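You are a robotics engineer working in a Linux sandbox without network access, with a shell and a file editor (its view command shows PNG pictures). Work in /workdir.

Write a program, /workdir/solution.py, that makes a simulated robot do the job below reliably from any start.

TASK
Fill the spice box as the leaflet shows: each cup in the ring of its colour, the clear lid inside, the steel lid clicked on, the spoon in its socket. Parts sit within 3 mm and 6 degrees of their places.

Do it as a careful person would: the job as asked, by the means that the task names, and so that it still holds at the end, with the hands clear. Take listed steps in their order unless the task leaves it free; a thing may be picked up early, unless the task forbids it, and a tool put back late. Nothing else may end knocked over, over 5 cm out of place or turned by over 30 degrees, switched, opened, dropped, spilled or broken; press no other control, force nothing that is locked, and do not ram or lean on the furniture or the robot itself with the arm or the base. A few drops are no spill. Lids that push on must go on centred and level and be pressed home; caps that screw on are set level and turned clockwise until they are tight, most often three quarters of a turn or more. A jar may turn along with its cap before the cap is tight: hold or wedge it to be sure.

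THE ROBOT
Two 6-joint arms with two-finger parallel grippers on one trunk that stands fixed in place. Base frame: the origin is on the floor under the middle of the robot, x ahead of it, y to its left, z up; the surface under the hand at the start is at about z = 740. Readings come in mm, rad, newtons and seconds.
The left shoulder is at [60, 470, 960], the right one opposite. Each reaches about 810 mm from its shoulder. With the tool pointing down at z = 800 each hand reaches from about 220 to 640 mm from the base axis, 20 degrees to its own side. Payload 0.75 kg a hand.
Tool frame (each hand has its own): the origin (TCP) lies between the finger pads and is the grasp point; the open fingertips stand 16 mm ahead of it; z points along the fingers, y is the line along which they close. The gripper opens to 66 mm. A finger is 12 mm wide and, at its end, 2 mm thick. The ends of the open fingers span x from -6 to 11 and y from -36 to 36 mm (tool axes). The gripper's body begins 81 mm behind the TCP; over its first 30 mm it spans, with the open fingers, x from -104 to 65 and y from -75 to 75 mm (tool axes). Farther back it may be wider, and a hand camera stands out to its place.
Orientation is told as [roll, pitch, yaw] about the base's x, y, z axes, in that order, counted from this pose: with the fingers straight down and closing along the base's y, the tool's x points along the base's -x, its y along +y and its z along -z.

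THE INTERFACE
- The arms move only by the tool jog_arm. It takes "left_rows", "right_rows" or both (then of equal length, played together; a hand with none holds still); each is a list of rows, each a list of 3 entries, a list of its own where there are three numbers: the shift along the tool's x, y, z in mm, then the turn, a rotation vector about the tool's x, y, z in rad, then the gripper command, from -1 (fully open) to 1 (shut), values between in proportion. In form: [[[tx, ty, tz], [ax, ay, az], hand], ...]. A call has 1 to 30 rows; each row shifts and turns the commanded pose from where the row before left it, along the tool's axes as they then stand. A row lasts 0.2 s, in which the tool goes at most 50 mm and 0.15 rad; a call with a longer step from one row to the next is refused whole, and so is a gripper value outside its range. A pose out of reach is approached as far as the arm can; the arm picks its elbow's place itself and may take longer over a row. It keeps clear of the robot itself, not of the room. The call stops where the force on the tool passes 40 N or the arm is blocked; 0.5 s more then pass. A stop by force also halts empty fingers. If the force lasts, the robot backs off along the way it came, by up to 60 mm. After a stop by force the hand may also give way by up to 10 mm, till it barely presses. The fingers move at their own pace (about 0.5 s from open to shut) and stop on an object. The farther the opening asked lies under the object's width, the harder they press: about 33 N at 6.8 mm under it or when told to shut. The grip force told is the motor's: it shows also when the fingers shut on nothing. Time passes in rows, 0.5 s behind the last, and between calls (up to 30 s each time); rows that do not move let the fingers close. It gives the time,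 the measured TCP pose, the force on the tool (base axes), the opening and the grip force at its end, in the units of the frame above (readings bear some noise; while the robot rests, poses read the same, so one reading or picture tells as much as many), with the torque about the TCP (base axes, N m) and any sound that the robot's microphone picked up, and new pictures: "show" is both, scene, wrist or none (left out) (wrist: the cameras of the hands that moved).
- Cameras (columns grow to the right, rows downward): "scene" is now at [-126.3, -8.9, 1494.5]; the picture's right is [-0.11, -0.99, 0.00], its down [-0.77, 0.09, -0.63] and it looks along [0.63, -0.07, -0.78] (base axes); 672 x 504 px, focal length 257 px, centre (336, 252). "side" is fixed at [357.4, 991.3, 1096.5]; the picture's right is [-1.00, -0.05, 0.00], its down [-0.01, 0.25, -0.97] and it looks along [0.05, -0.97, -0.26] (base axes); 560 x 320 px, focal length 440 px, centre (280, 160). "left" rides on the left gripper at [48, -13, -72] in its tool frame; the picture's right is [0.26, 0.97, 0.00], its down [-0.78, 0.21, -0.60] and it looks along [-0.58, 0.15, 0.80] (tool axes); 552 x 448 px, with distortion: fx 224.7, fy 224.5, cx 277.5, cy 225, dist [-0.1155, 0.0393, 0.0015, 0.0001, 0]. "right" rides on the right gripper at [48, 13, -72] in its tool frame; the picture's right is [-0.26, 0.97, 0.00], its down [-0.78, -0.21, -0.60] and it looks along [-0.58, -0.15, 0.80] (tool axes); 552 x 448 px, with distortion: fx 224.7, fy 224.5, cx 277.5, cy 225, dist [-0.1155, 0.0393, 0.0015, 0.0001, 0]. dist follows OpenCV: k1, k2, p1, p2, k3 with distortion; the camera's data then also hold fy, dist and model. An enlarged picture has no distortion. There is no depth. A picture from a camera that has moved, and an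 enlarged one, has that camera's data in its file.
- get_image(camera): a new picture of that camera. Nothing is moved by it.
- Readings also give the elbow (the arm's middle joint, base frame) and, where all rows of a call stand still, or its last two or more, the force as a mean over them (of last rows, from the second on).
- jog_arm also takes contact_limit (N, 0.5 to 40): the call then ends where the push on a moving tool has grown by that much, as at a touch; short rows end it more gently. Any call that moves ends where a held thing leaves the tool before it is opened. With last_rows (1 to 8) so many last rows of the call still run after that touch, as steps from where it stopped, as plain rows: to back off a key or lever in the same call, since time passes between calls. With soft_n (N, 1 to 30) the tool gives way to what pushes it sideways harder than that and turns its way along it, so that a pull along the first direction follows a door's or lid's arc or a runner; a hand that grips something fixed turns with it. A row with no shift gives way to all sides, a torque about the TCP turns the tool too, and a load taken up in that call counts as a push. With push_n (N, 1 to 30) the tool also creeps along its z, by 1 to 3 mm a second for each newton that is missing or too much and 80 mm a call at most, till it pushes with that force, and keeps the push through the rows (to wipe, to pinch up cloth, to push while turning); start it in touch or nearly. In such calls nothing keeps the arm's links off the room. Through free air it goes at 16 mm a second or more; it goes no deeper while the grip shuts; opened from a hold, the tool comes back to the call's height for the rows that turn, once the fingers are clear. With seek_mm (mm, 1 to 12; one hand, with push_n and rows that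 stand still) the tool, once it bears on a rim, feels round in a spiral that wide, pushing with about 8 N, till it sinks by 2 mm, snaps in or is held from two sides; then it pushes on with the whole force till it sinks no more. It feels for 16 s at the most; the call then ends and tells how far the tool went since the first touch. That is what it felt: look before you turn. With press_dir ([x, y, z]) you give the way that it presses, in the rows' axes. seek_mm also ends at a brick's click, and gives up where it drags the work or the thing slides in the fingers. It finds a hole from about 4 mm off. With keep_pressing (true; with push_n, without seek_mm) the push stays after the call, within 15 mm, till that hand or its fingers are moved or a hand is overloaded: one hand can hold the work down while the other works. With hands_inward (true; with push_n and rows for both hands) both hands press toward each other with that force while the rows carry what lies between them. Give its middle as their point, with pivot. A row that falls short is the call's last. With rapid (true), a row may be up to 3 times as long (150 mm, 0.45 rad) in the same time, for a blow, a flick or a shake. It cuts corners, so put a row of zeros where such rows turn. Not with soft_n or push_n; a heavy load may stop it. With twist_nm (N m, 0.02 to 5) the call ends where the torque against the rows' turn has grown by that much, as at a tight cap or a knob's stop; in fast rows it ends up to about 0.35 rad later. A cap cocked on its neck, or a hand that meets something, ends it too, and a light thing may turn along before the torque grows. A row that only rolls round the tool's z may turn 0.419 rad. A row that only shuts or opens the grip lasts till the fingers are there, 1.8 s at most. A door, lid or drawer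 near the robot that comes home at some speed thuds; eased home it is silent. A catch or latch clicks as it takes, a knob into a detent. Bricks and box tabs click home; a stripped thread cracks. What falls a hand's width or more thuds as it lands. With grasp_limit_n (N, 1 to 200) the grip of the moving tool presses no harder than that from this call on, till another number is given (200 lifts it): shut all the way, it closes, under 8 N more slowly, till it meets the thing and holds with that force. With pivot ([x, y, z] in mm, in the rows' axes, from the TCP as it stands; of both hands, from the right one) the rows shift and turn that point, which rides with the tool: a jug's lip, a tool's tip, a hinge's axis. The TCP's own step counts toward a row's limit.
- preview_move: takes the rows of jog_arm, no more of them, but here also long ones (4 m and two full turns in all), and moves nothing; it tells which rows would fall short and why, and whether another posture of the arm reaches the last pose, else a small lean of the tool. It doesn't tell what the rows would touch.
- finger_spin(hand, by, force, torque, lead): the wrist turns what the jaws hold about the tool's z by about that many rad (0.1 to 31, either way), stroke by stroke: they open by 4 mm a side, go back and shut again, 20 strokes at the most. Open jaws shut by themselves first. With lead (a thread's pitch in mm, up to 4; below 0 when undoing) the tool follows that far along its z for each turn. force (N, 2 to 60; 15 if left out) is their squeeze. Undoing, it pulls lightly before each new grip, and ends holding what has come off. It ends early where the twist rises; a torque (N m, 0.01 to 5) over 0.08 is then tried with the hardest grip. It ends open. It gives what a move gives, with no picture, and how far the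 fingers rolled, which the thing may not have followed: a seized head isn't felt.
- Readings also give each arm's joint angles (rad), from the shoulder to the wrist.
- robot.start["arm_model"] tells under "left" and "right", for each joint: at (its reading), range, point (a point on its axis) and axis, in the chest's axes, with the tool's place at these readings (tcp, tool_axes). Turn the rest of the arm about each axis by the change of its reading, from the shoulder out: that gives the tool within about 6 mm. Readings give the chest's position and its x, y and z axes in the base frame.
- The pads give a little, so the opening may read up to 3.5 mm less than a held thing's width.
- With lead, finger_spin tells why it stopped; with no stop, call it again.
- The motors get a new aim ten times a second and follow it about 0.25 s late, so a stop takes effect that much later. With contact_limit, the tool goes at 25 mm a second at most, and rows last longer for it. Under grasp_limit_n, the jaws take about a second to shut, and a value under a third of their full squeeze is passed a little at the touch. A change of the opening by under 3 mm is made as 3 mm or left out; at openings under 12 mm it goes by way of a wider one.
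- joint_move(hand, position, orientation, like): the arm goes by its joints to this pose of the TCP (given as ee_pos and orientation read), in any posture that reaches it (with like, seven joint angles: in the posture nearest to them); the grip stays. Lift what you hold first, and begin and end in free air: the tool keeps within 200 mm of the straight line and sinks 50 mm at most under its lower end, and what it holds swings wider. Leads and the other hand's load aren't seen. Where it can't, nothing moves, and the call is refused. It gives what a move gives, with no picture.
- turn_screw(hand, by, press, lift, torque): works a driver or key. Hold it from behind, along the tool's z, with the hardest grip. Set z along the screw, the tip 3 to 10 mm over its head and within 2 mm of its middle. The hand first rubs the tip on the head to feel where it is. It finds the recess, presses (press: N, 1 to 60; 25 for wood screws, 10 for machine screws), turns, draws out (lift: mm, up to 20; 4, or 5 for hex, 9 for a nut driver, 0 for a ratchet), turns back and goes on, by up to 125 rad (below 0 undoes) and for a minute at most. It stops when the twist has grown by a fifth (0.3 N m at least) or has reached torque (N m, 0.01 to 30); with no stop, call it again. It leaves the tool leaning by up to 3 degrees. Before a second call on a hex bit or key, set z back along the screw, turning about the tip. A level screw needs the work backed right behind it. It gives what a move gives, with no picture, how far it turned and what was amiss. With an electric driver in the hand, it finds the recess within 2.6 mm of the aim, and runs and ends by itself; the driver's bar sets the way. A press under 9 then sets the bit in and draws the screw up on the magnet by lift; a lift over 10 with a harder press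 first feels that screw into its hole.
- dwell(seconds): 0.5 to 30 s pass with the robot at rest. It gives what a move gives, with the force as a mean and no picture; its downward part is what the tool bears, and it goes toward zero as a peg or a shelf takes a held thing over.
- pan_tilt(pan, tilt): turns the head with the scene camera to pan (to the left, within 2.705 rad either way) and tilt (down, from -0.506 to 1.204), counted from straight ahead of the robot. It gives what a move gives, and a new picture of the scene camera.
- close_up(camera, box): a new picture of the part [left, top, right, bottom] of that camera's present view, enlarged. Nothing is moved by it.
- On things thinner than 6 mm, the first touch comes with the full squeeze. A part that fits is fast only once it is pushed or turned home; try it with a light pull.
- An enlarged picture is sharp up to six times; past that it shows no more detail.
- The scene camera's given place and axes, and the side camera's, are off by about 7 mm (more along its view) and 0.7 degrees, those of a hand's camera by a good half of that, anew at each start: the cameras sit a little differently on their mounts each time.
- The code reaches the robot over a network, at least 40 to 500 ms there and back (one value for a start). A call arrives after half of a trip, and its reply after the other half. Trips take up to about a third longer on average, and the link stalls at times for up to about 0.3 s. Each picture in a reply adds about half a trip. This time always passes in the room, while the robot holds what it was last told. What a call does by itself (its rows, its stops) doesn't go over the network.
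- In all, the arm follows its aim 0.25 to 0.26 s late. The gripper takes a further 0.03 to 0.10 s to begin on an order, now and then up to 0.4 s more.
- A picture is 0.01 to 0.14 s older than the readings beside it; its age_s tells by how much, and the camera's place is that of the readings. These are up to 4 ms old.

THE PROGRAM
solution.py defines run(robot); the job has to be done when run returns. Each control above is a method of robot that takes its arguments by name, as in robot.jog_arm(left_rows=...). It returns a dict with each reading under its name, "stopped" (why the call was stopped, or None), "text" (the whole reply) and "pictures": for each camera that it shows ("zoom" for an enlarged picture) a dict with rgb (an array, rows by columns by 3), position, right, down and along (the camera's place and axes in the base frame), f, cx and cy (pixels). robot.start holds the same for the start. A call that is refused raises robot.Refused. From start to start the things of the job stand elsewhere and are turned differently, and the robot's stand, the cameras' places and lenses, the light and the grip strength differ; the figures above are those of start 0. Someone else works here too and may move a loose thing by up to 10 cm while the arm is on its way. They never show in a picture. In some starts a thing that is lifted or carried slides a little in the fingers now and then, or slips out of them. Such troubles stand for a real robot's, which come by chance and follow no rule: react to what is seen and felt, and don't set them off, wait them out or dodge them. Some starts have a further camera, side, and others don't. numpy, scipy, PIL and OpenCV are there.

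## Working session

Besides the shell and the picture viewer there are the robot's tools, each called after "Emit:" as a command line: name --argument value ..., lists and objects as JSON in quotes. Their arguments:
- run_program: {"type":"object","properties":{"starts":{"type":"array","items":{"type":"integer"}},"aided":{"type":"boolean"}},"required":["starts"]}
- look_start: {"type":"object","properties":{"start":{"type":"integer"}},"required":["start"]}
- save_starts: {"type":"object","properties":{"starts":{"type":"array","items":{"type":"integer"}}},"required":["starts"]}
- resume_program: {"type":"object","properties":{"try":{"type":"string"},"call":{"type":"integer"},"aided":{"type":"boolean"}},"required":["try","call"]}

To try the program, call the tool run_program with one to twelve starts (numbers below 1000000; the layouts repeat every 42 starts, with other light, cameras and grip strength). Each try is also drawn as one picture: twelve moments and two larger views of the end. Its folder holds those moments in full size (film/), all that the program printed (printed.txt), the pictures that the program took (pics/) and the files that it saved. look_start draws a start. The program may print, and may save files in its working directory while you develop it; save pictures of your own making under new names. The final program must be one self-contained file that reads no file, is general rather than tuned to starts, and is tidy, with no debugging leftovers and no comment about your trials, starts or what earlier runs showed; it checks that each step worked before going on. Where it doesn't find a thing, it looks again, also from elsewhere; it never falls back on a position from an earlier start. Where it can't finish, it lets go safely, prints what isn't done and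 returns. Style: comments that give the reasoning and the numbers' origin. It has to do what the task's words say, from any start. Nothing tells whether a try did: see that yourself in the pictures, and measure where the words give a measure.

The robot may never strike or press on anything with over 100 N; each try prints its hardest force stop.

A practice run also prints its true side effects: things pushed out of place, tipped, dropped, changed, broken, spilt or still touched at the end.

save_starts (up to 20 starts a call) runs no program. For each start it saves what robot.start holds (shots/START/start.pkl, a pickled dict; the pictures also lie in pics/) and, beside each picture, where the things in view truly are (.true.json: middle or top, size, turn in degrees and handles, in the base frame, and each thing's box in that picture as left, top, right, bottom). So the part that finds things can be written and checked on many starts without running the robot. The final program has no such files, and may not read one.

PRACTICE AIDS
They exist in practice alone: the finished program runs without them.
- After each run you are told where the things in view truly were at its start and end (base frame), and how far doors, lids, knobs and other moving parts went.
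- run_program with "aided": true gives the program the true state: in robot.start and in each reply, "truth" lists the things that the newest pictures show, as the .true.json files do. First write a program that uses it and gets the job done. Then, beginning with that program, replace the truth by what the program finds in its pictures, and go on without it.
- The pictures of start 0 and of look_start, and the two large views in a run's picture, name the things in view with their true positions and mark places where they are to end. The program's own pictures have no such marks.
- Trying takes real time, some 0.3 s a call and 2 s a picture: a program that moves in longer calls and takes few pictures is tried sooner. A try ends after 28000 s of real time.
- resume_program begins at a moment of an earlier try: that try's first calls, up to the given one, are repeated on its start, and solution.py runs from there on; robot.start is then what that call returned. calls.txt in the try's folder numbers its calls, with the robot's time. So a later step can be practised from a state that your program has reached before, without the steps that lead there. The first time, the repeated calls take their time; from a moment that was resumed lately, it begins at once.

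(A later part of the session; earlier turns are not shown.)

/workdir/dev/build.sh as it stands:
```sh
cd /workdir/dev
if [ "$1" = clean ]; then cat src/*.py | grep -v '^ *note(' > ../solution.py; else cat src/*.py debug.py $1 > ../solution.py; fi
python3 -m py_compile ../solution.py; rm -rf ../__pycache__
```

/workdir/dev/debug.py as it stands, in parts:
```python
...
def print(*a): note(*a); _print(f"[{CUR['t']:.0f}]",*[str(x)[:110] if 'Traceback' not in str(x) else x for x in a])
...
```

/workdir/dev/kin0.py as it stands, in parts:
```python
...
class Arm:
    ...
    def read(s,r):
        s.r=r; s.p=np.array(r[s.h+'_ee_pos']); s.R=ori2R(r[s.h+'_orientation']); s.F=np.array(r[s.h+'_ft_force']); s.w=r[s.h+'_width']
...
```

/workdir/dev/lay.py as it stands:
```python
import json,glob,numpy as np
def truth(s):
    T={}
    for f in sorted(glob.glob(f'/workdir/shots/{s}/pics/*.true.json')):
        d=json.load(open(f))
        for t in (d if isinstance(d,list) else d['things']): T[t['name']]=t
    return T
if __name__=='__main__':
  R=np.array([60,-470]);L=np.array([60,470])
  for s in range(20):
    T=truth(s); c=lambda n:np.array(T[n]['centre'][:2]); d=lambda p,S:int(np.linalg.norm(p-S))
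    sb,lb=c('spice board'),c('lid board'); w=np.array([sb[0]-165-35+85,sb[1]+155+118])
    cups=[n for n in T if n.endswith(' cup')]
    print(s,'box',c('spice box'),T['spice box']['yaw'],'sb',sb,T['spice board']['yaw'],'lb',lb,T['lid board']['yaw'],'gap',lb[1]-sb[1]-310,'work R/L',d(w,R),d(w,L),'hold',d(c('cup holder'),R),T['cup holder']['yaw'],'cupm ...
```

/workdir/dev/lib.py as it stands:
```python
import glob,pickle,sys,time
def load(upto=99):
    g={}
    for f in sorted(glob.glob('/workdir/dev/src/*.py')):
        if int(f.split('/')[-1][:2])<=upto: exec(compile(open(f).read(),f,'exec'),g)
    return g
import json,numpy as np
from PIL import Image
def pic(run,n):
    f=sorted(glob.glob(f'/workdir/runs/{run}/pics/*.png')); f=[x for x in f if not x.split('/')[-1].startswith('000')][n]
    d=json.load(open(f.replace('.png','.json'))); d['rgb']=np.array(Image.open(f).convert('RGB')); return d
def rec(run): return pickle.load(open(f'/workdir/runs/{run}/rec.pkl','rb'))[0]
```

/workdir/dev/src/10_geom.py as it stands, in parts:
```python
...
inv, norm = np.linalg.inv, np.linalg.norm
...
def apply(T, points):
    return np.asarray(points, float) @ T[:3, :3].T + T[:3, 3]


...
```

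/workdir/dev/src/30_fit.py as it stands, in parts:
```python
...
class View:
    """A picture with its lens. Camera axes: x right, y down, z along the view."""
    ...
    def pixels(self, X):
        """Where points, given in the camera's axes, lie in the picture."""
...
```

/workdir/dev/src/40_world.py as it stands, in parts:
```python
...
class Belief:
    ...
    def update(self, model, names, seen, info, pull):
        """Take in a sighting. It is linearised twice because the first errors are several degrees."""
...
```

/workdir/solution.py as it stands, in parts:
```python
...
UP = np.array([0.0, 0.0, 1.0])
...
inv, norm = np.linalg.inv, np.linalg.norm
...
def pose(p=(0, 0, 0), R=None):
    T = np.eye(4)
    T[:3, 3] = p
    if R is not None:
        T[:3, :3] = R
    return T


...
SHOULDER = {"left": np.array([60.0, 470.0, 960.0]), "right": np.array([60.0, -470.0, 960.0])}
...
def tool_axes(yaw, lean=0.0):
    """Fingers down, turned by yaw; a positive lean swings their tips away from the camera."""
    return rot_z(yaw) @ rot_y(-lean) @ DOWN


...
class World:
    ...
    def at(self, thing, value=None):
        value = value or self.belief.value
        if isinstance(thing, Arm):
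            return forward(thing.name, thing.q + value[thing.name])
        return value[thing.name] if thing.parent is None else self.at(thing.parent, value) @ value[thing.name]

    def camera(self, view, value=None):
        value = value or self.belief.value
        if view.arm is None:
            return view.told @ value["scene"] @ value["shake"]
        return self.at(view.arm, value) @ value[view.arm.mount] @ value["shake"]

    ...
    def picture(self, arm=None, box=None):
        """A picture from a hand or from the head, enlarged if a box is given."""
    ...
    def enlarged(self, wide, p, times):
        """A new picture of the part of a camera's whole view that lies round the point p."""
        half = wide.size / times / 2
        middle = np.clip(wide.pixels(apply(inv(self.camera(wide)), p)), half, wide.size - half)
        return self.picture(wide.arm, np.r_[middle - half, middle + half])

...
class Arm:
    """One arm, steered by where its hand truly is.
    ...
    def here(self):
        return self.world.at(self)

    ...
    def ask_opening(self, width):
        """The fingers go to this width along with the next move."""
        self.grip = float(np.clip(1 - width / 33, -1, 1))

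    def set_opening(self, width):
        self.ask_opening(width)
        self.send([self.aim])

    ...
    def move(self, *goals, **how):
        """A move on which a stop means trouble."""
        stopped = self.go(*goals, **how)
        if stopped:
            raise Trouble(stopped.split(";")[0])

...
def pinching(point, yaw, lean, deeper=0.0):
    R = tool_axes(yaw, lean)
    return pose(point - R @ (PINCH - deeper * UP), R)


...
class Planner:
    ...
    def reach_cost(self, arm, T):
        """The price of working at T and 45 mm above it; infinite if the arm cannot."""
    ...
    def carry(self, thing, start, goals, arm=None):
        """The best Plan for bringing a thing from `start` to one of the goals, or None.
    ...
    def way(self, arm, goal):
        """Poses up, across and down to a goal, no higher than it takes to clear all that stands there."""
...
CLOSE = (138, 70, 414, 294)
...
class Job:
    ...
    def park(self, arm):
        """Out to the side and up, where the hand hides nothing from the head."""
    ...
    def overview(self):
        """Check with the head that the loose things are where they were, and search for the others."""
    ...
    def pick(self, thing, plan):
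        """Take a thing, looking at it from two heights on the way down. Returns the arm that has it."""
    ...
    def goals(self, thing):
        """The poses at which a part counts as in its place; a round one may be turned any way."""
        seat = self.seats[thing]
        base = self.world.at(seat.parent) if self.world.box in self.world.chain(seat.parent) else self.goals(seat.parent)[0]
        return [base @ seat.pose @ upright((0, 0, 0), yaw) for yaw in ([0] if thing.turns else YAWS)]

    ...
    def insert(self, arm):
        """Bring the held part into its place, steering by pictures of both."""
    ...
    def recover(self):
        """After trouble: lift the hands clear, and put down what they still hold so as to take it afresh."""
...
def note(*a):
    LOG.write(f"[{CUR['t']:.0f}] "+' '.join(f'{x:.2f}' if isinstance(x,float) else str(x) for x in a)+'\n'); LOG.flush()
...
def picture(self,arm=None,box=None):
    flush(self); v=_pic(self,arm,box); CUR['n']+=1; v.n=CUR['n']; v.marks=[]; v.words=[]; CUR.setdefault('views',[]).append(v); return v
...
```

```bash
cd /workdir/dev; cat x_fall.py; grep -n "left the tool" -B6 -A3 ../runs/019_start15/log.txt | cut -c1-200; cat mont.py; python3 - <<'E'
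import lay
for s in range(20):
    T=lay.truth(s); print(s, [ (n[:9],[int(v) for v in T[n]['centre']][:2],int(T[n]['yaw']+90)) for n in ('spice box','spice spoon','clear inner lid','spice box lid','cup holder')])
E
```

```text
def do(self):
    w=self.world; self.overview(); self.robot.get_image(camera='scene')
    arm=w.arms['right']; self.calibrate(arm); self.overview()
    for t in w.cups:
        tr=CUR['alltruth'][NM.get(t.name,t.name+' cup')]
        if tr['tilt']>5:
            c=np.array(tr['centre']); print(t.name,t.known,tr, (w.at(t), terr(w,t)) if t.known else '')
            v=w.enlarged(self.head,c,6); print('zoom',v.n); REC.append(('cam',v.n,w.camera(v),t.name,c))
            rad=np.arctan2(*(c-SHOULDER['right'])[1::-1])
            for yaw,lean,h in ((0,0.5 if c[0]>600 else 0,90),(1.5,0.0,60),(np.pi,-0.5 if c[0]>600 else 0,60)):
                try:
                    g=pinching(c+h*UP,rad+yaw,lean)
                    if self.plan.reach_cost(arm,g)==np.inf: print('no reach',yaw); continue
                    arm.move(*self.plan.way(arm,g)); v=w.picture(arm); REC.append(('cam',v.n,w.camera(v),t.name,c)); v=w.picture(arm,CLOSE); REC.append(('cam',v.n,w.camera(v),t.name,c))
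                except Exception as e: print(e)
Job.do=do
165-[537] plan rock salt 7.88 right 10.00
166-[537] > pick rock salt call 281
167-[545] v99 r rock salt  True 0.53/0.55  111 [ 1.2 -0.3  0.7  0.1  0.2 -0. ] T[ 484 -155  770]e[ 6 -2  0]
168-[547] v100 r rock salt  True 0.67/0.68  241 [-0.3 -0.2  1.2 -0.4  0.2  0. ] T[ 484 -155  770]e[ 6 -2  1]
169-[555] v101 r rock salt HELD True 0.69/0.69  269 [ 0.3 -0.2  0.9 -0.  -0.3  0. ] T[ 481 -156  794]e[ 6 -2  0]
170-[555] > insert right call 292
171:[558] STOP right stopped in row 5 (right hand): the held thing left the tool; the commanded pose is now the [ 445.3 -102.7  848.9] call 293
172:[558] Trouble: stopped in row 5 (right hand): the held thing left the tool.
173-[558] > recover call 293
174-[563]   find rock salt loose 0.70 0.70 [ 529.  -203.3  776.2] 90.97
175-[563]   find rock salt loose 0.60 0.60 [ 530.3 -204.9  777.1] 87.37
--
212-[736] v129 l box  True 0.56/0.58  215 [ 1.4  0.8 -0.5  0.2 -0.   0.2] T[433  -1 768]e[ 7 -3  0]y-0@-3
213-[736] > pick clear lid call 379
214-[740] v130 l clear lid  True 0.75/0.74  170 [-0.7 -1.7  0.   0.1 -0.  -0.3] T[384 230 759]e[ 7 -2  1]
215-[742] v131 l clear lid  True 0.70/0.69  189 [ 0.  -0.2  0.2  0.  -0.1 -0. ] T[384 230 759]e[ 7 -2  1]
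216-[750] v132 l clear lid HELD True 0.79/0.79  153 [-0.9  1.1  0.7 -0.5 -0.5  0. ] T[382 230 787]e[ 7 -1  1]
217-[750] > insert left call 390
218:[753] STOP left stopped in row 5 (left hand): the held thing left the tool; the commanded pose is now the  [394.  181.9 841.3] call 391
219:[753] Trouble: stopped in row 5 (left hand): the held thing left the tool.
220-[753] > recover call 391
221-[759]   find clear lid  0.55 0.78 [392.9 227.6 757.4] 0.25
222-[759] survey
import sys
from PIL import Image, ImageDraw
# usage: mont.py out cols scale files...
out,cols,sc=sys.argv[1],int(sys.argv[2]),float(sys.argv[3]); fs=sys.argv[4:]
ims=[Image.open(f).convert('RGB') for f in fs]
w=int(max(i.width for i in ims)*sc); h=int(max(i.height for i in ims)*sc)
o=Image.new('RGB',(w*cols,h*((len(ims)+cols-1)//cols)))
for k,im in enumerate(ims):
    im=im.resize((int(im.width*sc),int(im.height*sc)),Image.LANCZOS); ImageDraw.Draw(im).text((3,3),fs[k].split('/')[-1],fill=(255,255,0))
    o.paste(im,((k%cols)*w,(k//cols)*h))
o.save(out)
0 [('spice box', [490, 18], 0), ('spice spo', [312, -151], 3), ('clear inn', [373, 235], 7), ('spice box', [505, 378], 7), ('cup holde', [533, -332], 3)]
1 [('spice box', [490, -32], 0), ('spice spo', [315, -190], 0), ('clear inn', [358, 206], -8), ('spice box', [523, 310], -8), ('cup holde', [577, -411], -56)]
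2 [('spice box', [536, -31], 5), ('spice spo', [365, -190], 0), ('clear inn', [403, 196], 3), ('spice box', [545, 329], 3), ('cup holde', [627, -357], 268)]
3 [('spice box', [490, -32], 0), ('spice spo', [322, -201], -3), ('clear inn', [362, 187], -2), ('spice box', [514, 308], -2), ('cup holde', [553, -416], 41)]
4 [('spice box', [540, 68], 0), ('spice spo', [365, -90], 0), ('clear inn', [432, 285], 4), ('spice box', [572, 420], 4), ('cup holde', [603, -321], -3)]
5 [('spice box', [473, 74], 1), ('spice spo', [314, -90], 0), ('clear inn', [354, 285], -1), ('spice box', [505, 408], -1), ('cup holde', [575, -291], 259)]
6 [('spice box', [495, 24], -3), ('spice spo', [315, -140], 0), ('clear inn', [385, 243], 3), ('spice box', [526, 377], 3), ('cup holde', [544, -334], 102)]
7 [('spice box', [490, 68], 0), ('spice spo', [315, -90], 0), ('clear inn', [356, 286], 3), ('spice box', [497, 420], 3), ('cup holde', [564, -302], -86)]
8 [('spice box', [490, 18], 0), ('spice spo', [315, -140], 0), ('clear inn', [386, 233], 6), ('spice box', [520, 374], 6), ('cup holde', [581, -369], -69)]
9 [('spice box', [502, 16], -2), ('spice spo', [315, -140], 0), ('clear inn', [371, 231], -1), ('spice box', [522, 353], -1), ('cup holde', [570, -370], 17)]
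10 [('spice box', [484, 30], -1), ('spice spo', [297, -149], 3), ('clear inn', [364, 254], -1), ('spice box', [514, 378], -1), ('cup holde', [538, -340], 174)]
11 [('spice box', [490, 18], 0), ('spice spo', [328, -140], -2), ('clear inn', [355, 230], 1), ('spice box', [502, 358], 1), ('cup holde', [533, -338], -2)]
12 [('spice box', [540, 18], 0), ('spice spo', [365, -140], 0), ('clear inn', [426, 233], -2), ('spice box', [577, 355], -2), ('cup holde', [587, -365], -86)]
13 [('spice box', [498, -78], -6), ('spice spo', [303, -243], 0), ('clear inn', [378, 157], -4), ('spice box', [534, 272], -4), ('cup holde', [516, -433], 0)]
14 [('spice box', [503, 27], 2), ('spice spo', [315, -140], 0), ('clear inn', [379, 238], 2), ('spice box', [522, 370], 2), ('cup holde', [575, -337], -2)]
15 [('spice box', [476, 16], -1), ('spice spo', [315, -140], 0), ('clear inn', [384, 230], 4), ('spice box', [523, 365], 4), ('cup holde', [572, -356], 21)]
16 [('spice box', [590, 18], 0), ('spice spo', [409, -140], 0), ('clear inn', [472, 251], -6), ('spice box', [633, 360], -6), ('cup holde', [638, -370], 176)]
17 [('spice box', [475, 72], 4), ('spice spo', [311, -97], 1), ('clear inn', [354, 310], -4), ('spice box', [511, 425], -4), ('cup holde', [556, -310], 198)]
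18 [('spice box', [490, 18], 0), ('spice spo', [312, -163], 3), ('clear inn', [360, 225], 1), ('spice box', [505, 355], 1), ('cup holde', [559, -369], 63)]
19 [('spice box', [490, -82], 0), ('spice spo', [323, -253], -3), ('clear inn', [359, 151], -4), ('spice box', [516, 266], -4), ('cup holde', [524, -455], -3)]
```

```bash
cd /workdir/dev; cat > x_drop.py <<'E'

# ===== practice: the program itself lets a part go on the way, to exercise the recovery =====
import json
CASES=json.loads('''@CASES@''')
def _case(robot):
    p=robot.start['right_ee_pos']; print('cwd',os.getcwd()[-30:]) if 0 else None
    return CASES[min(CASES,key=lambda k:norm(np.array(CASES[k]['p'])-p))]
_ji=Job.__init__
def ji(self,r):
    _ji(self,r); CUR['case']=c=_case(r); note('case',c)
    if c.get('only'): self.seats={t:s for t,s in self.seats.items() if t.name in c['only']}
Job.__init__=ji
_ins=Job.insert
def ins(self,arm,*a):
    d=CUR['case']['drop']
    if arm.held.name in d: CUR['drop']=d.pop(arm.held.name)
    return _ins(self,arm,*a)
Job.insert=ins
_send=Arm.send
def send(self,poses):
    f=CUR.pop('drop',None)
    if f is None: return _send(self,poses)
    a,b=poses[0][:2,3],poses[-1][:2,3]
    k=next(i for i,T in enumerate(poses) if norm(T[:2,3]-a)>=f*norm(b-a)); g=self.grip
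    if k>1: _send(self,poses[:k-1])
    self.ask_opening(self.opening+14); _send(self,poses[max(k-1,0):k+1]+poses[k:k+1]*2); self.grip=g; _send(self,[self.aim]*3)
    note('DROPPED',self.held.name,self.here[:3,3]); return 'let go for practice'
Arm.send=send
E
cat > mkdrop.py <<'E'
# usage: mkdrop.py '{"5":{"only":[..],"drop":{"spoon":0.3}}}' [extra.py]
import sys,json,pickle,os
C=json.loads(sys.argv[1])
for k in C: C[k]['p']=[float(v) for v in pickle.load(open(f'../shots/{k}/start.pkl','rb'))['right_ee_pos']]
s=open('x_drop.py').read().replace('@CASES@',json.dumps(C))
for e in sys.argv[2:]: s+=open(e).read()
open('/tmp/xd.py','w').write(s); os.system('sh build.sh /tmp/xd.py')
E
cat > x_shots.py <<'E'
def do(self):
    w=self.world; self.overview(); t=w.spoon
    try:
        plan=self.plan.carry(t,w.at(t),self.goals(t)); self.insert(self.pick(t,plan))
    except Trouble as e: print(e)
    self.recover(); self.overview(); self.robot.get_image(camera='scene'); arm=w.arms['right']
    tr=CUR['alltruth']['spice spoon']; c=np.array(tr['centre']); print(tr)
    for k in (6,3): v=w.enlarged(self.head,c,k); print('zoom',v.n); REC.append(('cam',v.n,w.camera(v),t.name,c))
    rad=np.arctan2(*(c-SHOULDER['right'])[1::-1])
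    for yaw,lean,h in ((0,0,90),(1.5,0.0,60),(0,0.5,50)):
        g=pinching(c+h*UP,rad+yaw,lean)
        if self.plan.reach_cost(arm,g)==np.inf: print('no reach',yaw); continue
        arm.move(*self.plan.way(arm,g)); v=w.picture(arm); REC.append(('cam',v.n,w.camera(v),t.name,c)); v=w.picture(arm,CLOSE); REC.append(('cam',v.n,w.camera(v),t.name,c))
    for s,x,y,z,yaw in (('right',400,-330,980,0),('right',400,-150,980,0.5),('right',520,-200,960,1.3),('left',400,330,980,0),('left',400,150,980,-0.5),('left',520,200,960,-1.3)):
        arm=w.arms[s]; arm.set_opening(66); arm.move(*self.plan.way(arm,pose((x,y,z),tool_axes(yaw)))); v=w.picture(arm); REC.append(('cam',v.n,w.camera(v),s,c))
        if abs(yaw)>1: self.park(arm)
Job.do=do
E
ls ../shots | tr '\n' ' '; python3 - <<'E'
import pickle
for k in range(20): print(k,pickle.load(open(f'../shots/{k}/start.pkl','rb'))['right_ee_pos'],end='; ')
E
python3 mkdrop.py '{"0":{"drop":{"spoon":0.0}},"3":{"drop":{"spoon":0.15}},"5":{"drop":{"spoon":0.3}},"8":{"drop":{"spoon":0.45}},"9":{"drop":{"spoon":0.6}},"11":{"drop":{"spoon":0.25}},"13":{"drop":{"spoon":0.35}},"17":{"drop":{"spoon":0.9}}}' x_shots.py; tail -5 ../solution.py | cut -c1-100
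```

```text
0 1 10 11 12 13 14 15 16 17 18 19 2 3 4 5 6 7 8 9 0 [374.8, -182.5, 983.9]; 1 [362.8, -206.3, 993.6]; 2 [366.0, -200.3, 992.5]; 3 [418.3, -340.6, 1060.8]; 4 [337.4, -101.2, 1024.3]; 5 [326.6, -132.8, 993.4]; 6 [418.6, -245.2, 979.8]; 7 [369.0, -194.6, 997.5]; 8 [381.6, -166.8, 979.7]; 9 [355.5, -219.9, 1053.5]; 10 [356.0, -217.7, 1006.2]; 11 [356.3, -217.7, 982.2]; 12 [373.2, -186.3, 1005.7]; 13 [429.9, -353.5, 1057.8]; 14 [320.7, -148.1, 1051.2]; 15 [305.8, -178.4, 1065.1]; 16 [349.5, -229.0, 1016.4]; 17 [425.3, -230.0, 979.8]; 18 [261.4, -123.2, 1072.9]; 19 [455.5, -341.1, 1017.9];         arm.move(*self.plan.way(arm,g)); v=w.picture(arm); REC.append(('cam',v.n,w.camera(v),t.name,
    for s,x,y,z,yaw in (('right',400,-330,980,0),('right',400,-150,980,0.5),('right',520,-200,960,1.
        arm=w.arms[s]; arm.set_opening(66); arm.move(*self.plan.way(arm,pose((x,y,z),tool_axes(yaw))
        if abs(yaw)>1: self.park(arm)
Job.do=do
```

Emit:
run_program --starts '[0,3,5,8,9,11,13,17]' --aided true

```text
start 0: the program ran to its end; ended at 123 s after 62 calls; force stops 0; side effects: none; picture: runs/020_start0/film.png
truly, at the start (base frame, mm): spice box middle [490.0, 18.0, 768.0], turned -90.0 degrees; cup holder middle [533.0, -332.0, 759.0], turned -87.0 degrees; salt cup middle [401.0, -227.0, 770.0], turned -87.0 degrees; turmeric cup middle [309.0, -391.0, 770.0], turned -176.0 degrees; mustard seed cup middle [480.0, -190.0, 770.0], turned 95.0 degrees; fennel cup middle [394.0, -304.0, 770.0], turned -87.0 degrees; chilli powder cup middle [562.0, -145.0, 770.0], turned -87.0 degrees; cumin cup middle [390.0, -135.0, 770.0], turned -38.0 degrees; rock salt cup middle [300.0, -35.0, 761.0], turned -112.0 degrees; clear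 inner lid middle [373.0, 235.0, 759.0], turned -83.0 degrees; spice spoon middle [312.0, -151.0, 791.0], turned -87.0 degrees; spice box lid middle [505.0, 378.0, 774.0], turned -83.0 degrees; spice board middle [453.0, -270.0, 755.0], turned -87.0 degrees; lid board middle [442.0, 310.0, 744.0], turned -83.0 degrees
truly, at the end (base frame, mm): spice box middle [490.0, 18.0, 768.0], turned -90.0 degrees; cup holder middle [533.0, -332.0, 759.0], turned -87.0 degrees; salt cup middle [401.0, -227.0, 770.0], turned -87.0 degrees; turmeric cup middle [309.0, -391.0, 770.0], turned -176.0 degrees; mustard seed cup middle [480.0, -190.0, 770.0], turned 95.0 degrees; fennel cup middle [394.0, -304.0, 770.0], turned -87.0 degrees; chilli powder cup middle [562.0, -145.0, 770.0], turned -87.0 degrees; cumin cup middle [390.0, -135.0, 770.0], turned -38.0 degrees; rock salt cup middle [300.0, -35.0, 761.0], turned -112.0 degrees; clear inner lid middle [373.0, 235.0, 759.0], turned -83.0 degrees; spice spoon middle [310.0, -152.0, 791.0], turned -87.0 degrees; spice box lid middle [505.0, 378.0, 774.0], turned -83.0 degrees; lid board middle [442.0, 310.0, 744.0], turned -83.0 degrees; spice board middle [453.0, -270.0, 755.0], turned -87.0 degrees; yellow t-shirt middle [633.0, -591.0, 772.0], its own corners (two of the hem, then the upper outer ends) [[554.0, -595.0, 741.0], [626.0, -587.0, 741.0], [682.0, -689.0, 741.0], [578.0, -514.0, 741.0]], the middle of its top edge [717.0, -614.0, 745.0], 21% lying open; blue napkin middle [642.0, 618.0, 765.0], its own corners [[600.0, 626.0, 741.0], [638.0, 728.0, 741.0], [592.0, 637.0, 789.0], [707.0, 494.0, 743.0]], 21% lying open
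[66] let go for practice
[73] {'name': 'spice spoon', 'centre': [310.0, -152.0, 791.0], 'size': [24.0, 6.0, 83.0], 'yaw': -87.0, 'tilt': 6, 
[73] zoom 17
[73] zoom 18
[88] no reach 0
[123] END hold366y3 salt273 fenn391 must202 chil243 turm408 rock147 cumi201 clea238 stee350 spoo196y3t6

start 3: the program ran to its end; ended at 123 s after 63 calls; force stops 0; side effects: none; picture: runs/020_start3/film.png
truly, at the start (base frame, mm): spice box middle [490.0, -32.0, 768.0], turned -90.0 degrees; cup holder middle [553.0, -416.0, 759.0], turned -49.0 degrees; salt cup middle [402.0, -285.0, 770.0], turned -93.0 degrees; turmeric cup middle [340.0, -457.0, 770.0], turned 146.0 degrees; mustard seed cup middle [293.0, -93.0, 761.0], turned -62.0 degrees; fennel cup middle [387.0, -374.0, 770.0], turned -142.0 degrees; chilli powder cup middle [586.0, -234.0, 770.0], turned 62.0 degrees; cumin cup middle [289.0, -281.0, 770.0], turned 142.0 degrees; rock salt cup middle [497.0, -237.0, 770.0], turned 98.0 degrees; clear inner lid middle [362.0, 187.0, 759.0], turned -92.0 degrees; spice spoon middle [322.0, -201.0, 791.0], turned -93.0 degrees; spice box lid middle [514.0, 308.0, 774.0], turned -92.0 degrees; spice board middle [450.0, -333.0, 755.0], turned -93.0 degrees; lid board middle [442.0, 250.0, 744.0], turned -92.0 degrees
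truly, at the end (base frame, mm): spice box middle [490.0, -32.0, 768.0], turned -90.0 degrees; cup holder middle [553.0, -416.0, 759.0], turned -49.0 degrees; salt cup middle [402.0, -285.0, 770.0], turned -93.0 degrees; turmeric cup middle [340.0, -457.0, 770.0], turned 146.0 degrees; mustard seed cup middle [293.0, -93.0, 761.0], turned -62.0 degrees; fennel cup middle [387.0, -374.0, 770.0], turned -142.0 degrees; chilli powder cup middle [586.0, -234.0, 770.0], turned 62.0 degrees; cumin cup middle [289.0, -281.0, 770.0], turned 142.0 degrees; rock salt cup middle [497.0, -237.0, 770.0], turned 98.0 degrees; clear inner lid middle [362.0, 187.0, 759.0], turned -92.0 degrees; spice spoon middle [319.0, -203.0, 791.0], turned -93.0 degrees; spice box lid middle [514.0, 308.0, 774.0], turned -92.0 degrees; spice board middle [450.0, -333.0, 755.0], turned -93.0 degrees; lid board middle [442.0, 250.0, 744.0], turned -92.0 degrees; blue napkin middle [642.0, 568.0, 765.0], its own corners [[600.0, 576.0, 741.0], [638.0, 678.0, 741.0], [592.0, 587.0, 789.0], [707.0, 444.0, 743.0]], 21% lying open; yellow t-shirt middle [633.0, -641.0, 772.0], its own corners (two of the hem, then the upper outer ends) [[554.0, -645.0, 741.0], [626.0, -637.0, 741.0], [682.0, -739.0, 741.0], [578.0, -564.0, 741.0]], the middle of its top edge [717.0, -664.0, 745.0], 21% lying open
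[71] let go for practice
[77] {'name': 'spice spoon', 'centre': [319.0, -203.0, 791.0], 'size': [24.0, 6.0, 83.0], 'yaw': -93.0, 'tilt': 7, 
[77] zoom 17
[77] zoom 18
[89] no reach 0
[122] END hold402y41 salt280 fenn412 must250 chil288 turm410 rock198 cumi328 clea246 stee330 spoo188y-3t7

start 5: the program ran to its end; ended at 147 s after 65 calls; force stops 0; side effects: none; picture: runs/020_start5/film.png
truly, at the start (base frame, mm): spice box middle [473.0, 74.0, 768.0], turned -89.0 degrees; cup holder middle [575.0, -291.0, 756.0], turned 169.0 degrees; salt cup middle [400.0, -170.0, 770.0], turned -90.0 degrees; turmeric cup middle [293.0, -321.0, 770.0], turned -130.0 degrees; mustard seed cup middle [480.0, -95.0, 770.0], turned -90.0 degrees; fennel cup middle [423.0, -318.0, 770.0], turned 78.0 degrees; chilli powder cup middle [599.0, -74.0, 770.0], turned 115.0 degrees; cumin cup middle [322.0, -154.0, 770.0], turned -15.0 degrees; rock salt cup middle [298.0, 33.0, 761.0], turned 85.0 degrees; clear inner lid middle [354.0, 285.0, 759.0], turned -91.0 degrees; spice spoon middle [314.0, -90.0, 791.0], turned -90.0 degrees; spice box lid middle [505.0, 408.0, 774.0], turned -91.0 degrees; spice board middle [450.0, -215.0, 755.0], turned -90.0 degrees; lid board middle [433.0, 349.0, 744.0], turned -91.0 degrees
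truly, at the end (base frame, mm): spice box middle [473.0, 74.0, 768.0], turned -89.0 degrees; cup holder middle [575.0, -291.0, 756.0], turned 169.0 degrees; salt cup middle [400.0, -170.0, 770.0], turned -90.0 degrees; turmeric cup middle [293.0, -321.0, 770.0], turned -131.0 degrees; mustard seed cup middle [480.0, -95.0, 770.0], turned -90.0 degrees; fennel cup middle [423.0, -318.0, 770.0], turned 78.0 degrees; chilli powder cup middle [599.0, -74.0, 770.0], turned 115.0 degrees; cumin cup middle [322.0, -154.0, 770.0], turned -15.0 degrees; rock salt cup middle [298.0, 33.0, 761.0], turned 85.0 degrees; clear inner lid middle [354.0, 285.0, 759.0], turned -91.0 degrees; spice spoon middle [327.0, -40.0, 743.0], turned -110.0 degrees; spice box lid middle [505.0, 408.0, 774.0], turned -91.0 degrees; lid board middle [433.0, 349.0, 744.0], turned -91.0 degrees; yellow t-shirt middle [633.0, -541.0, 772.0], its own corners (two of the hem, then the upper outer ends) [[554.0, -545.0, 741.0], [626.0, -537.0, 741.0], [682.0, -639.0, 741.0], [578.0, -464.0, 741.0]], the middle of its top edge [717.0, -564.0, 745.0], 21% lying open; spice board middle [450.0, -215.0, 755.0], turned -90.0 degrees; blue napkin middle [642.0, 668.0, 765.0], its own corners [[600.0, 676.0, 741.0], [638.0, 778.0, 741.0], [592.0, 687.0, 789.0], [707.0, 544.0, 743.0]], 21% lying open
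[82] let go for practice
[89] {'name': 'spice spoon', 'centre': [327.0, -40.0, 743.0], 'size': [24.0, 6.0, 83.0], 'yaw': -110.0, 'tilt': 90,
[89] zoom 17
[89] zoom 18
[105] no reach 0
[146] END hold392y-102t5 salt267 fenn445 must160 chil252 turm396 rock129 cumi287 clea234 stee325 spoo157y-21t90

start 8: the program ran to its end; ended at 149 s after 63 calls; force stops 0; side effects: none; picture: runs/020_start8/film.png
truly, at the start (base frame, mm): spice box middle [490.0, 18.0, 768.0], turned -90.0 degrees; cup holder middle [581.0, -369.0, 755.0], turned -159.0 degrees; salt cup middle [448.0, -218.0, 770.0], turned -161.0 degrees; turmeric cup middle [420.0, -405.0, 770.0], turned 105.0 degrees; mustard seed cup middle [469.0, -126.0, 770.0], turned -47.0 degrees; fennel cup middle [384.0, -343.0, 770.0], turned -94.0 degrees; chilli powder cup middle [600.0, -126.0, 770.0], turned 143.0 degrees; cumin cup middle [324.0, -201.0, 770.0], turned -75.0 degrees; rock salt cup middle [315.0, -27.0, 761.0], turned -118.0 degrees; clear inner lid middle [386.0, 233.0, 759.0], turned -84.0 degrees; spice spoon middle [315.0, -140.0, 791.0], turned -90.0 degrees; spice box lid middle [520.0, 374.0, 774.0], turned -84.0 degrees; spice board middle [450.0, -265.0, 755.0], turned -90.0 degrees; lid board middle [456.0, 306.0, 744.0], turned -84.0 degrees
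truly, at the end (base frame, mm): spice box middle [490.0, 18.0, 768.0], turned -90.0 degrees; cup holder middle [581.0, -369.0, 755.0], turned -159.0 degrees; salt cup middle [448.0, -218.0, 770.0], turned -161.0 degrees; turmeric cup middle [420.0, -405.0, 770.0], turned 105.0 degrees; mustard seed cup middle [469.0, -126.0, 770.0], turned -46.0 degrees; fennel cup middle [384.0, -343.0, 770.0], turned -94.0 degrees; chilli powder cup middle [600.0, -126.0, 770.0], turned 143.0 degrees; cumin cup middle [323.0, -205.0, 770.0], turned -73.0 degrees; rock salt cup middle [315.0, -27.0, 761.0], turned -118.0 degrees; clear inner lid middle [386.0, 233.0, 759.0], turned -84.0 degrees; spice spoon middle [353.0, -116.0, 752.0], turned 166.0 degrees; spice box lid middle [520.0, 374.0, 774.0], turned -84.0 degrees; lid board middle [456.0, 306.0, 744.0], turned -84.0 degrees; spice board middle [450.0, -265.0, 755.0], turned -90.0 degrees; yellow t-shirt middle [633.0, -591.0, 772.0], its own corners (two of the hem, then the upper outer ends) [[554.0, -595.0, 741.0], [626.0, -587.0, 741.0], [682.0, -689.0, 741.0], [578.0, -514.0, 741.0]], the middle of its top edge [717.0, -614.0, 745.0], 21% lying open; blue napkin middle [642.0, 618.0, 765.0], its own corners [[600.0, 626.0, 741.0], [638.0, 728.0, 741.0], [592.0, 637.0, 789.0], [707.0, 494.0, 743.0]], 21% lying open
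[81] let go for practice
[88] {'name': 'spice spoon', 'centre': [353.0, -116.0, 752.0], 'size': [24.0, 6.0, 83.0], 'yaw': 166.0, 'tilt': 90,
[88] zoom 17
[88] zoom 18
[106] no reach 0
[148] END hold410y-69t4 salt253 fenn431 must147 chil240 turm386 rock130 cumi289 clea231 stee347 spoo148y-104t90

start 9: the program ran to its end; ended at 120 s after 63 calls; force stops 0; side effects: none; picture: runs/020_start9/film.png
truly, at the start (base frame, mm): spice box middle [502.0, 16.0, 768.0], turned -92.0 degrees; cup holder middle [570.0, -370.0, 756.0], turned -73.0 degrees; salt cup middle [391.0, -225.0, 770.0], turned -162.0 degrees; turmeric cup middle [322.0, -365.0, 770.0], turned -45.0 degrees; mustard seed cup middle [386.0, -133.0, 770.0], turned 93.0 degrees; fennel cup middle [390.0, -297.0, 770.0], turned -90.0 degrees; chilli powder cup middle [595.0, -214.0, 770.0], turned 32.0 degrees; cumin cup middle [321.0, -46.0, 761.0], turned -66.0 degrees; rock salt cup middle [475.0, -210.0, 770.0], turned 168.0 degrees; clear inner lid middle [371.0, 231.0, 759.0], turned -91.0 degrees; spice spoon middle [315.0, -140.0, 791.0], turned -90.0 degrees; spice box lid middle [522.0, 353.0, 774.0], turned -91.0 degrees; spice board middle [450.0, -265.0, 755.0], turned -90.0 degrees; lid board middle [450.0, 295.0, 744.0], turned -91.0 degrees
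truly, at the end (base frame, mm): spice box middle [502.0, 16.0, 768.0], turned -92.0 degrees; cup holder middle [570.0, -370.0, 756.0], turned -73.0 degrees; salt cup middle [391.0, -225.0, 770.0], turned -162.0 degrees; turmeric cup middle [322.0, -365.0, 770.0], turned -45.0 degrees; mustard seed cup middle [386.0, -132.0, 770.0], turned 93.0 degrees; fennel cup middle [390.0, -297.0, 770.0], turned -90.0 degrees; chilli powder cup middle [595.0, -214.0, 770.0], turned 32.0 degrees; cumin cup middle [321.0, -46.0, 761.0], turned -66.0 degrees; rock salt cup middle [475.0, -210.0, 770.0], turned 168.0 degrees; clear inner lid middle [371.0, 231.0, 759.0], turned -91.0 degrees; spice spoon middle [353.0, -47.0, 743.0], turned 154.0 degrees; spice box lid middle [522.0, 353.0, 774.0], turned -91.0 degrees; lid board middle [450.0, 295.0, 744.0], turned -91.0 degrees; spice board middle [450.0, -265.0, 755.0], turned -90.0 degrees; yellow t-shirt middle [633.0, -590.0, 772.0], its own corners (two of the hem, then the upper outer ends) [[554.0, -595.0, 741.0], [626.0, -587.0, 741.0], [682.0, -689.0, 741.0], [579.0, -513.0, 741.0]], the middle of its top edge [717.0, -613.0, 745.0], 21% lying open; blue napkin middle [641.0, 618.0, 765.0], its own corners [[600.0, 626.0, 741.0], [638.0, 728.0, 741.0], [592.0, 637.0, 789.0], [707.0, 494.0, 743.0]], 21% lying open
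[63] let go for practice
[70] {'name': 'spice spoon', 'centre': [353.0, -47.0, 743.0], 'size': [24.0, 6.0, 83.0], 'yaw': 154.0, 'tilt': 90, 
[70] zoom 16
[70] zoom 17
[84] no reach 0
[120] END hold405y19t5 salt277 fenn388 must210 chil312 turm382 rock214 cumi170 clea244 stee327 spoo157y-114t90

start 11: the program ran to its end; ended at 143 s after 62 calls; force stops 0; side effects: none; picture: runs/020_start11/film.png
truly, at the start (base frame, mm): spice box middle [490.0, 18.0, 768.0], turned -90.0 degrees; cup holder middle [533.0, -338.0, 759.0], turned -92.0 degrees; salt cup middle [410.0, -223.0, 770.0], turned -92.0 degrees; turmeric cup middle [310.0, -312.0, 770.0], turned -92.0 degrees; mustard seed cup middle [476.0, -189.0, 770.0], turned -120.0 degrees; fennel cup middle [398.0, -300.0, 770.0], turned -92.0 degrees; chilli powder cup middle [582.0, -212.0, 770.0], turned -163.0 degrees; cumin cup middle [347.0, -199.0, 770.0], turned -96.0 degrees; rock salt cup middle [282.0, -67.0, 761.0], turned -70.0 degrees; clear inner lid middle [355.0, 230.0, 759.0], turned -89.0 degrees; spice spoon middle [328.0, -140.0, 791.0], turned -92.0 degrees; spice box lid middle [502.0, 358.0, 774.0], turned -89.0 degrees; spice board middle [459.0, -270.0, 755.0], turned -92.0 degrees; lid board middle [433.0, 297.0, 744.0], turned -89.0 degrees
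truly, at the end (base frame, mm): spice box middle [490.0, 18.0, 768.0], turned -90.0 degrees; cup holder middle [533.0, -338.0, 759.0], turned -92.0 degrees; salt cup middle [410.0, -223.0, 770.0], turned -92.0 degrees; turmeric cup middle [310.0, -313.0, 770.0], turned -92.0 degrees; mustard seed cup middle [475.0, -189.0, 770.0], turned -120.0 degrees; fennel cup middle [398.0, -300.0, 770.0], turned -92.0 degrees; chilli powder cup middle [582.0, -212.0, 770.0], turned -163.0 degrees; cumin cup middle [347.0, -199.0, 770.0], turned -96.0 degrees; rock salt cup middle [282.0, -67.0, 761.0], turned -70.0 degrees; clear inner lid middle [355.0, 230.0, 759.0], turned -89.0 degrees; spice spoon middle [325.0, -141.0, 791.0], turned -128.0 degrees; spice box lid middle [502.0, 358.0, 774.0], turned -89.0 degrees; lid board middle [433.0, 297.0, 744.0], turned -89.0 degrees; spice board middle [459.0, -270.0, 755.0], turned -92.0 degrees; yellow t-shirt middle [633.0, -591.0, 772.0], its own corners (two of the hem, then the upper outer ends) [[554.0, -595.0, 741.0], [626.0, -587.0, 741.0], [682.0, -689.0, 741.0], [578.0, -514.0, 741.0]], the middle of its top edge [717.0, -614.0, 745.0], 21% lying open; blue napkin middle [642.0, 618.0, 765.0], its own corners [[600.0, 626.0, 741.0], [638.0, 728.0, 741.0], [592.0, 637.0, 789.0], [707.0, 494.0, 743.0]], 21% lying open
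[74] let go for practice
[82] {'name': 'spice spoon', 'centre': [325.0, -141.0, 791.0], 'size': [24.0, 6.0, 83.0], 'yaw': -128.0, 'tilt': 6,
[82] zoom 16
[82] zoom 17
[99] no reach 0
[142] END hold372y-2 salt266 fenn386 must202 chil313 turm340 rock174 cumi275 clea244 stee330 spoo178y-38t6

start 13: the program ran to its end; ended at 125 s after 63 calls; force stops 0; side effects: none; picture: runs/020_start13/film.png
truly, at the start (base frame, mm): spice box middle [498.0, -78.0, 768.0], turned -96.0 degrees; cup holder middle [516.0, -433.0, 759.0], turned -90.0 degrees; salt cup middle [388.0, -323.0, 770.0], turned -90.0 degrees; turmeric cup middle [309.0, -406.0, 770.0], turned -89.0 degrees; mustard seed cup middle [465.0, -307.0, 770.0], turned 16.0 degrees; fennel cup middle [379.0, -400.0, 770.0], turned -90.0 degrees; chilli powder cup middle [553.0, -232.0, 770.0], turned 0.0 degrees; cumin cup middle [289.0, -160.0, 761.0], turned -58.0 degrees; rock salt cup middle [288.0, -332.0, 770.0], turned -39.0 degrees; clear inner lid middle [378.0, 157.0, 759.0], turned -94.0 degrees; spice spoon middle [303.0, -243.0, 791.0], turned -90.0 degrees; spice box lid middle [534.0, 272.0, 774.0], turned -94.0 degrees; lid board middle [460.0, 217.0, 744.0], turned -94.0 degrees; spice board middle [439.0, -368.0, 755.0], turned -90.0 degrees
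truly, at the end (base frame, mm): spice box middle [498.0, -78.0, 768.0], turned -96.0 degrees; cup holder middle [516.0, -433.0, 759.0], turned -90.0 degrees; salt cup middle [388.0, -323.0, 770.0], turned -90.0 degrees; turmeric cup middle [309.0, -406.0, 770.0], turned -89.0 degrees; mustard seed cup middle [465.0, -307.0, 770.0], turned 16.0 degrees; fennel cup middle [379.0, -400.0, 770.0], turned -90.0 degrees; chilli powder cup middle [553.0, -232.0, 770.0], turned 0.0 degrees; cumin cup middle [289.0, -160.0, 761.0], turned -58.0 degrees; rock salt cup middle [288.0, -333.0, 770.0], turned -39.0 degrees; clear inner lid middle [378.0, 157.0, 759.0], turned -94.0 degrees; spice spoon middle [306.0, -243.0, 774.0], turned -92.0 degrees; spice box lid middle [534.0, 272.0, 774.0], turned -94.0 degrees; spice board middle [439.0, -368.0, 755.0], turned -90.0 degrees; blue napkin middle [642.0, 518.0, 765.0], its own corners [[600.0, 526.0, 741.0], [638.0, 628.0, 741.0], [592.0, 537.0, 789.0], [707.0, 394.0, 743.0]], 21% lying open; yellow t-shirt middle [633.0, -691.0, 772.0], its own corners (two of the hem, then the upper outer ends) [[554.0, -695.0, 741.0], [626.0, -687.0, 741.0], [682.0, -789.0, 741.0], [578.0, -614.0, 741.0]], the middle of its top edge [717.0, -714.0, 745.0], 21% lying open; lid board middle [460.0, 217.0, 744.0], turned -94.0 degrees
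[69] let go for practice
[76] {'name': 'spice spoon', 'centre': [306.0, -243.0, 774.0], 'size': [24.0, 6.0, 83.0], 'yaw': -92.0, 'tilt': 90,
[76] zoom 17
[76] zoom 18
[90] no reach 0
[124] END hold368y6 salt281 fenn397 must224 chil228 turm340 rock293 cumi209 clea256 stee341 spoo197y4t90

start 17: the program ran to its end; ended at 125 s after 64 calls; force stops 0; side effects: none; picture: runs/020_start17/film.png
truly, at the start (base frame, mm): spice box middle [475.0, 72.0, 768.0], turned -86.0 degrees; cup holder middle [556.0, -310.0, 759.0], turned 108.0 degrees; salt cup middle [398.0, -176.0, 770.0], turned -89.0 degrees; turmeric cup middle [395.0, -366.0, 770.0], turned 63.0 degrees; mustard seed cup middle [322.0, -6.0, 761.0], turned -91.0 degrees; fennel cup middle [398.0, -236.0, 770.0], turned -172.0 degrees; chilli powder cup middle [559.0, -138.0, 770.0], turned -104.0 degrees; cumin cup middle [331.0, -187.0, 770.0], turned 44.0 degrees; rock salt cup middle [463.0, -100.0, 770.0], turned 177.0 degrees; clear inner lid middle [354.0, 310.0, 759.0], turned -94.0 degrees; spice spoon middle [311.0, -97.0, 791.0], turned -89.0 degrees; spice box lid middle [511.0, 425.0, 774.0], turned -94.0 degrees; spice board middle [449.0, -220.0, 755.0], turned -89.0 degrees; lid board middle [437.0, 370.0, 744.0], turned -94.0 degrees; spice box leaflet middle [786.0, 51.0, 873.0], turned -78.0 degrees; yellow t-shirt middle [633.0, -541.0, 772.0], its own corners (two of the hem, then the upper outer ends) [[554.0, -545.0, 741.0], [626.0, -537.0, 741.0], [682.0, -639.0, 741.0], [578.0, -464.0, 741.0]], the middle of its top edge [717.0, -564.0, 745.0], 21% lying open
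truly, at the end (base frame, mm): spice box middle [475.0, 72.0, 768.0], turned -86.0 degrees; cup holder middle [556.0, -310.0, 759.0], turned 108.0 degrees; salt cup middle [398.0, -176.0, 770.0], turned -89.0 degrees; turmeric cup middle [395.0, -366.0, 770.0], turned 63.0 degrees; mustard seed cup middle [322.0, -6.0, 761.0], turned -91.0 degrees; fennel cup middle [398.0, -236.0, 770.0], turned -172.0 degrees; chilli powder cup middle [559.0, -138.0, 770.0], turned -104.0 degrees; cumin cup middle [331.0, -187.0, 770.0], turned 44.0 degrees; rock salt cup middle [463.0, -100.0, 770.0], turned 177.0 degrees; clear inner lid middle [354.0, 310.0, 759.0], turned -94.0 degrees; spice spoon middle [370.0, -44.0, 744.0], turned 119.0 degrees; spice box lid middle [511.0, 425.0, 774.0], turned -94.0 degrees; lid board middle [437.0, 370.0, 744.0], turned -94.0 degrees; yellow t-shirt middle [633.0, -541.0, 772.0], its own corners (two of the hem, then the upper outer ends) [[554.0, -545.0, 741.0], [626.0, -537.0, 741.0], [682.0, -639.0, 741.0], [578.0, -464.0, 741.0]], the middle of its top edge [717.0, -564.0, 745.0], 21% lying open; spice board middle [449.0, -220.0, 755.0], turned -89.0 degrees; blue napkin middle [642.0, 668.0, 765.0], its own corners [[600.0, 676.0, 741.0], [638.0, 778.0, 741.0], [592.0, 687.0, 789.0], [707.0, 544.0, 743.0]], 21% lying open
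[70] let go for practice
[77] {'name': 'spice spoon', 'centre': [370.0, -44.0, 744.0], 'size': [24.0, 6.0, 83.0], 'yaw': 119.0, 'tilt': 88, 
[77] zoom 17
[77] zoom 18
[90] no reach 0
[125] END hold403y-166 salt272 fenn373 must213 chil293 turm404 rock158 cumi311 clea258 stee344 spoo123y-155t88
```

```bash
cd /workdir/dev; rm -f m.png; cat > sp_m.py <<'E'
from lib import *
G=load(60); globals().update(G)
import cv2
ims=[]
for s in (5,8,9,13,17,11):
    run=f'020_start{s}'; C=[r for r in rec(run) if r[0]=='cam']
    for r in (C[0],C[3]):
        _,n,cam,name,c=r
        for k in (n+1,):
            p=pic(run,k) if 0 else None
        import glob,json
        fs=[x for x in sorted(glob.glob(f'/workdir/runs/{run}/pics/*.png')) if not x.split('/')[-1].startswith('000')]
        p=pic(run,n+1); v=View(p); u=v.pixels(apply(inv(cam),c)); h=110 if r is C[0] else 200
        im=cv2.getRectSubPix(p['rgb'],(2*h,2*h),tuple(map(float,u))); ims.append(cv2.resize(im,(260,260),interpolation=cv2.INTER_CUBIC))
cv2.imwrite('m.png',np.vstack([np.hstack(ims[i:i+4]) for i in (0,4,8)])[...,::-1])
E
python3 sp_m.py
```

```text
(no output)
```

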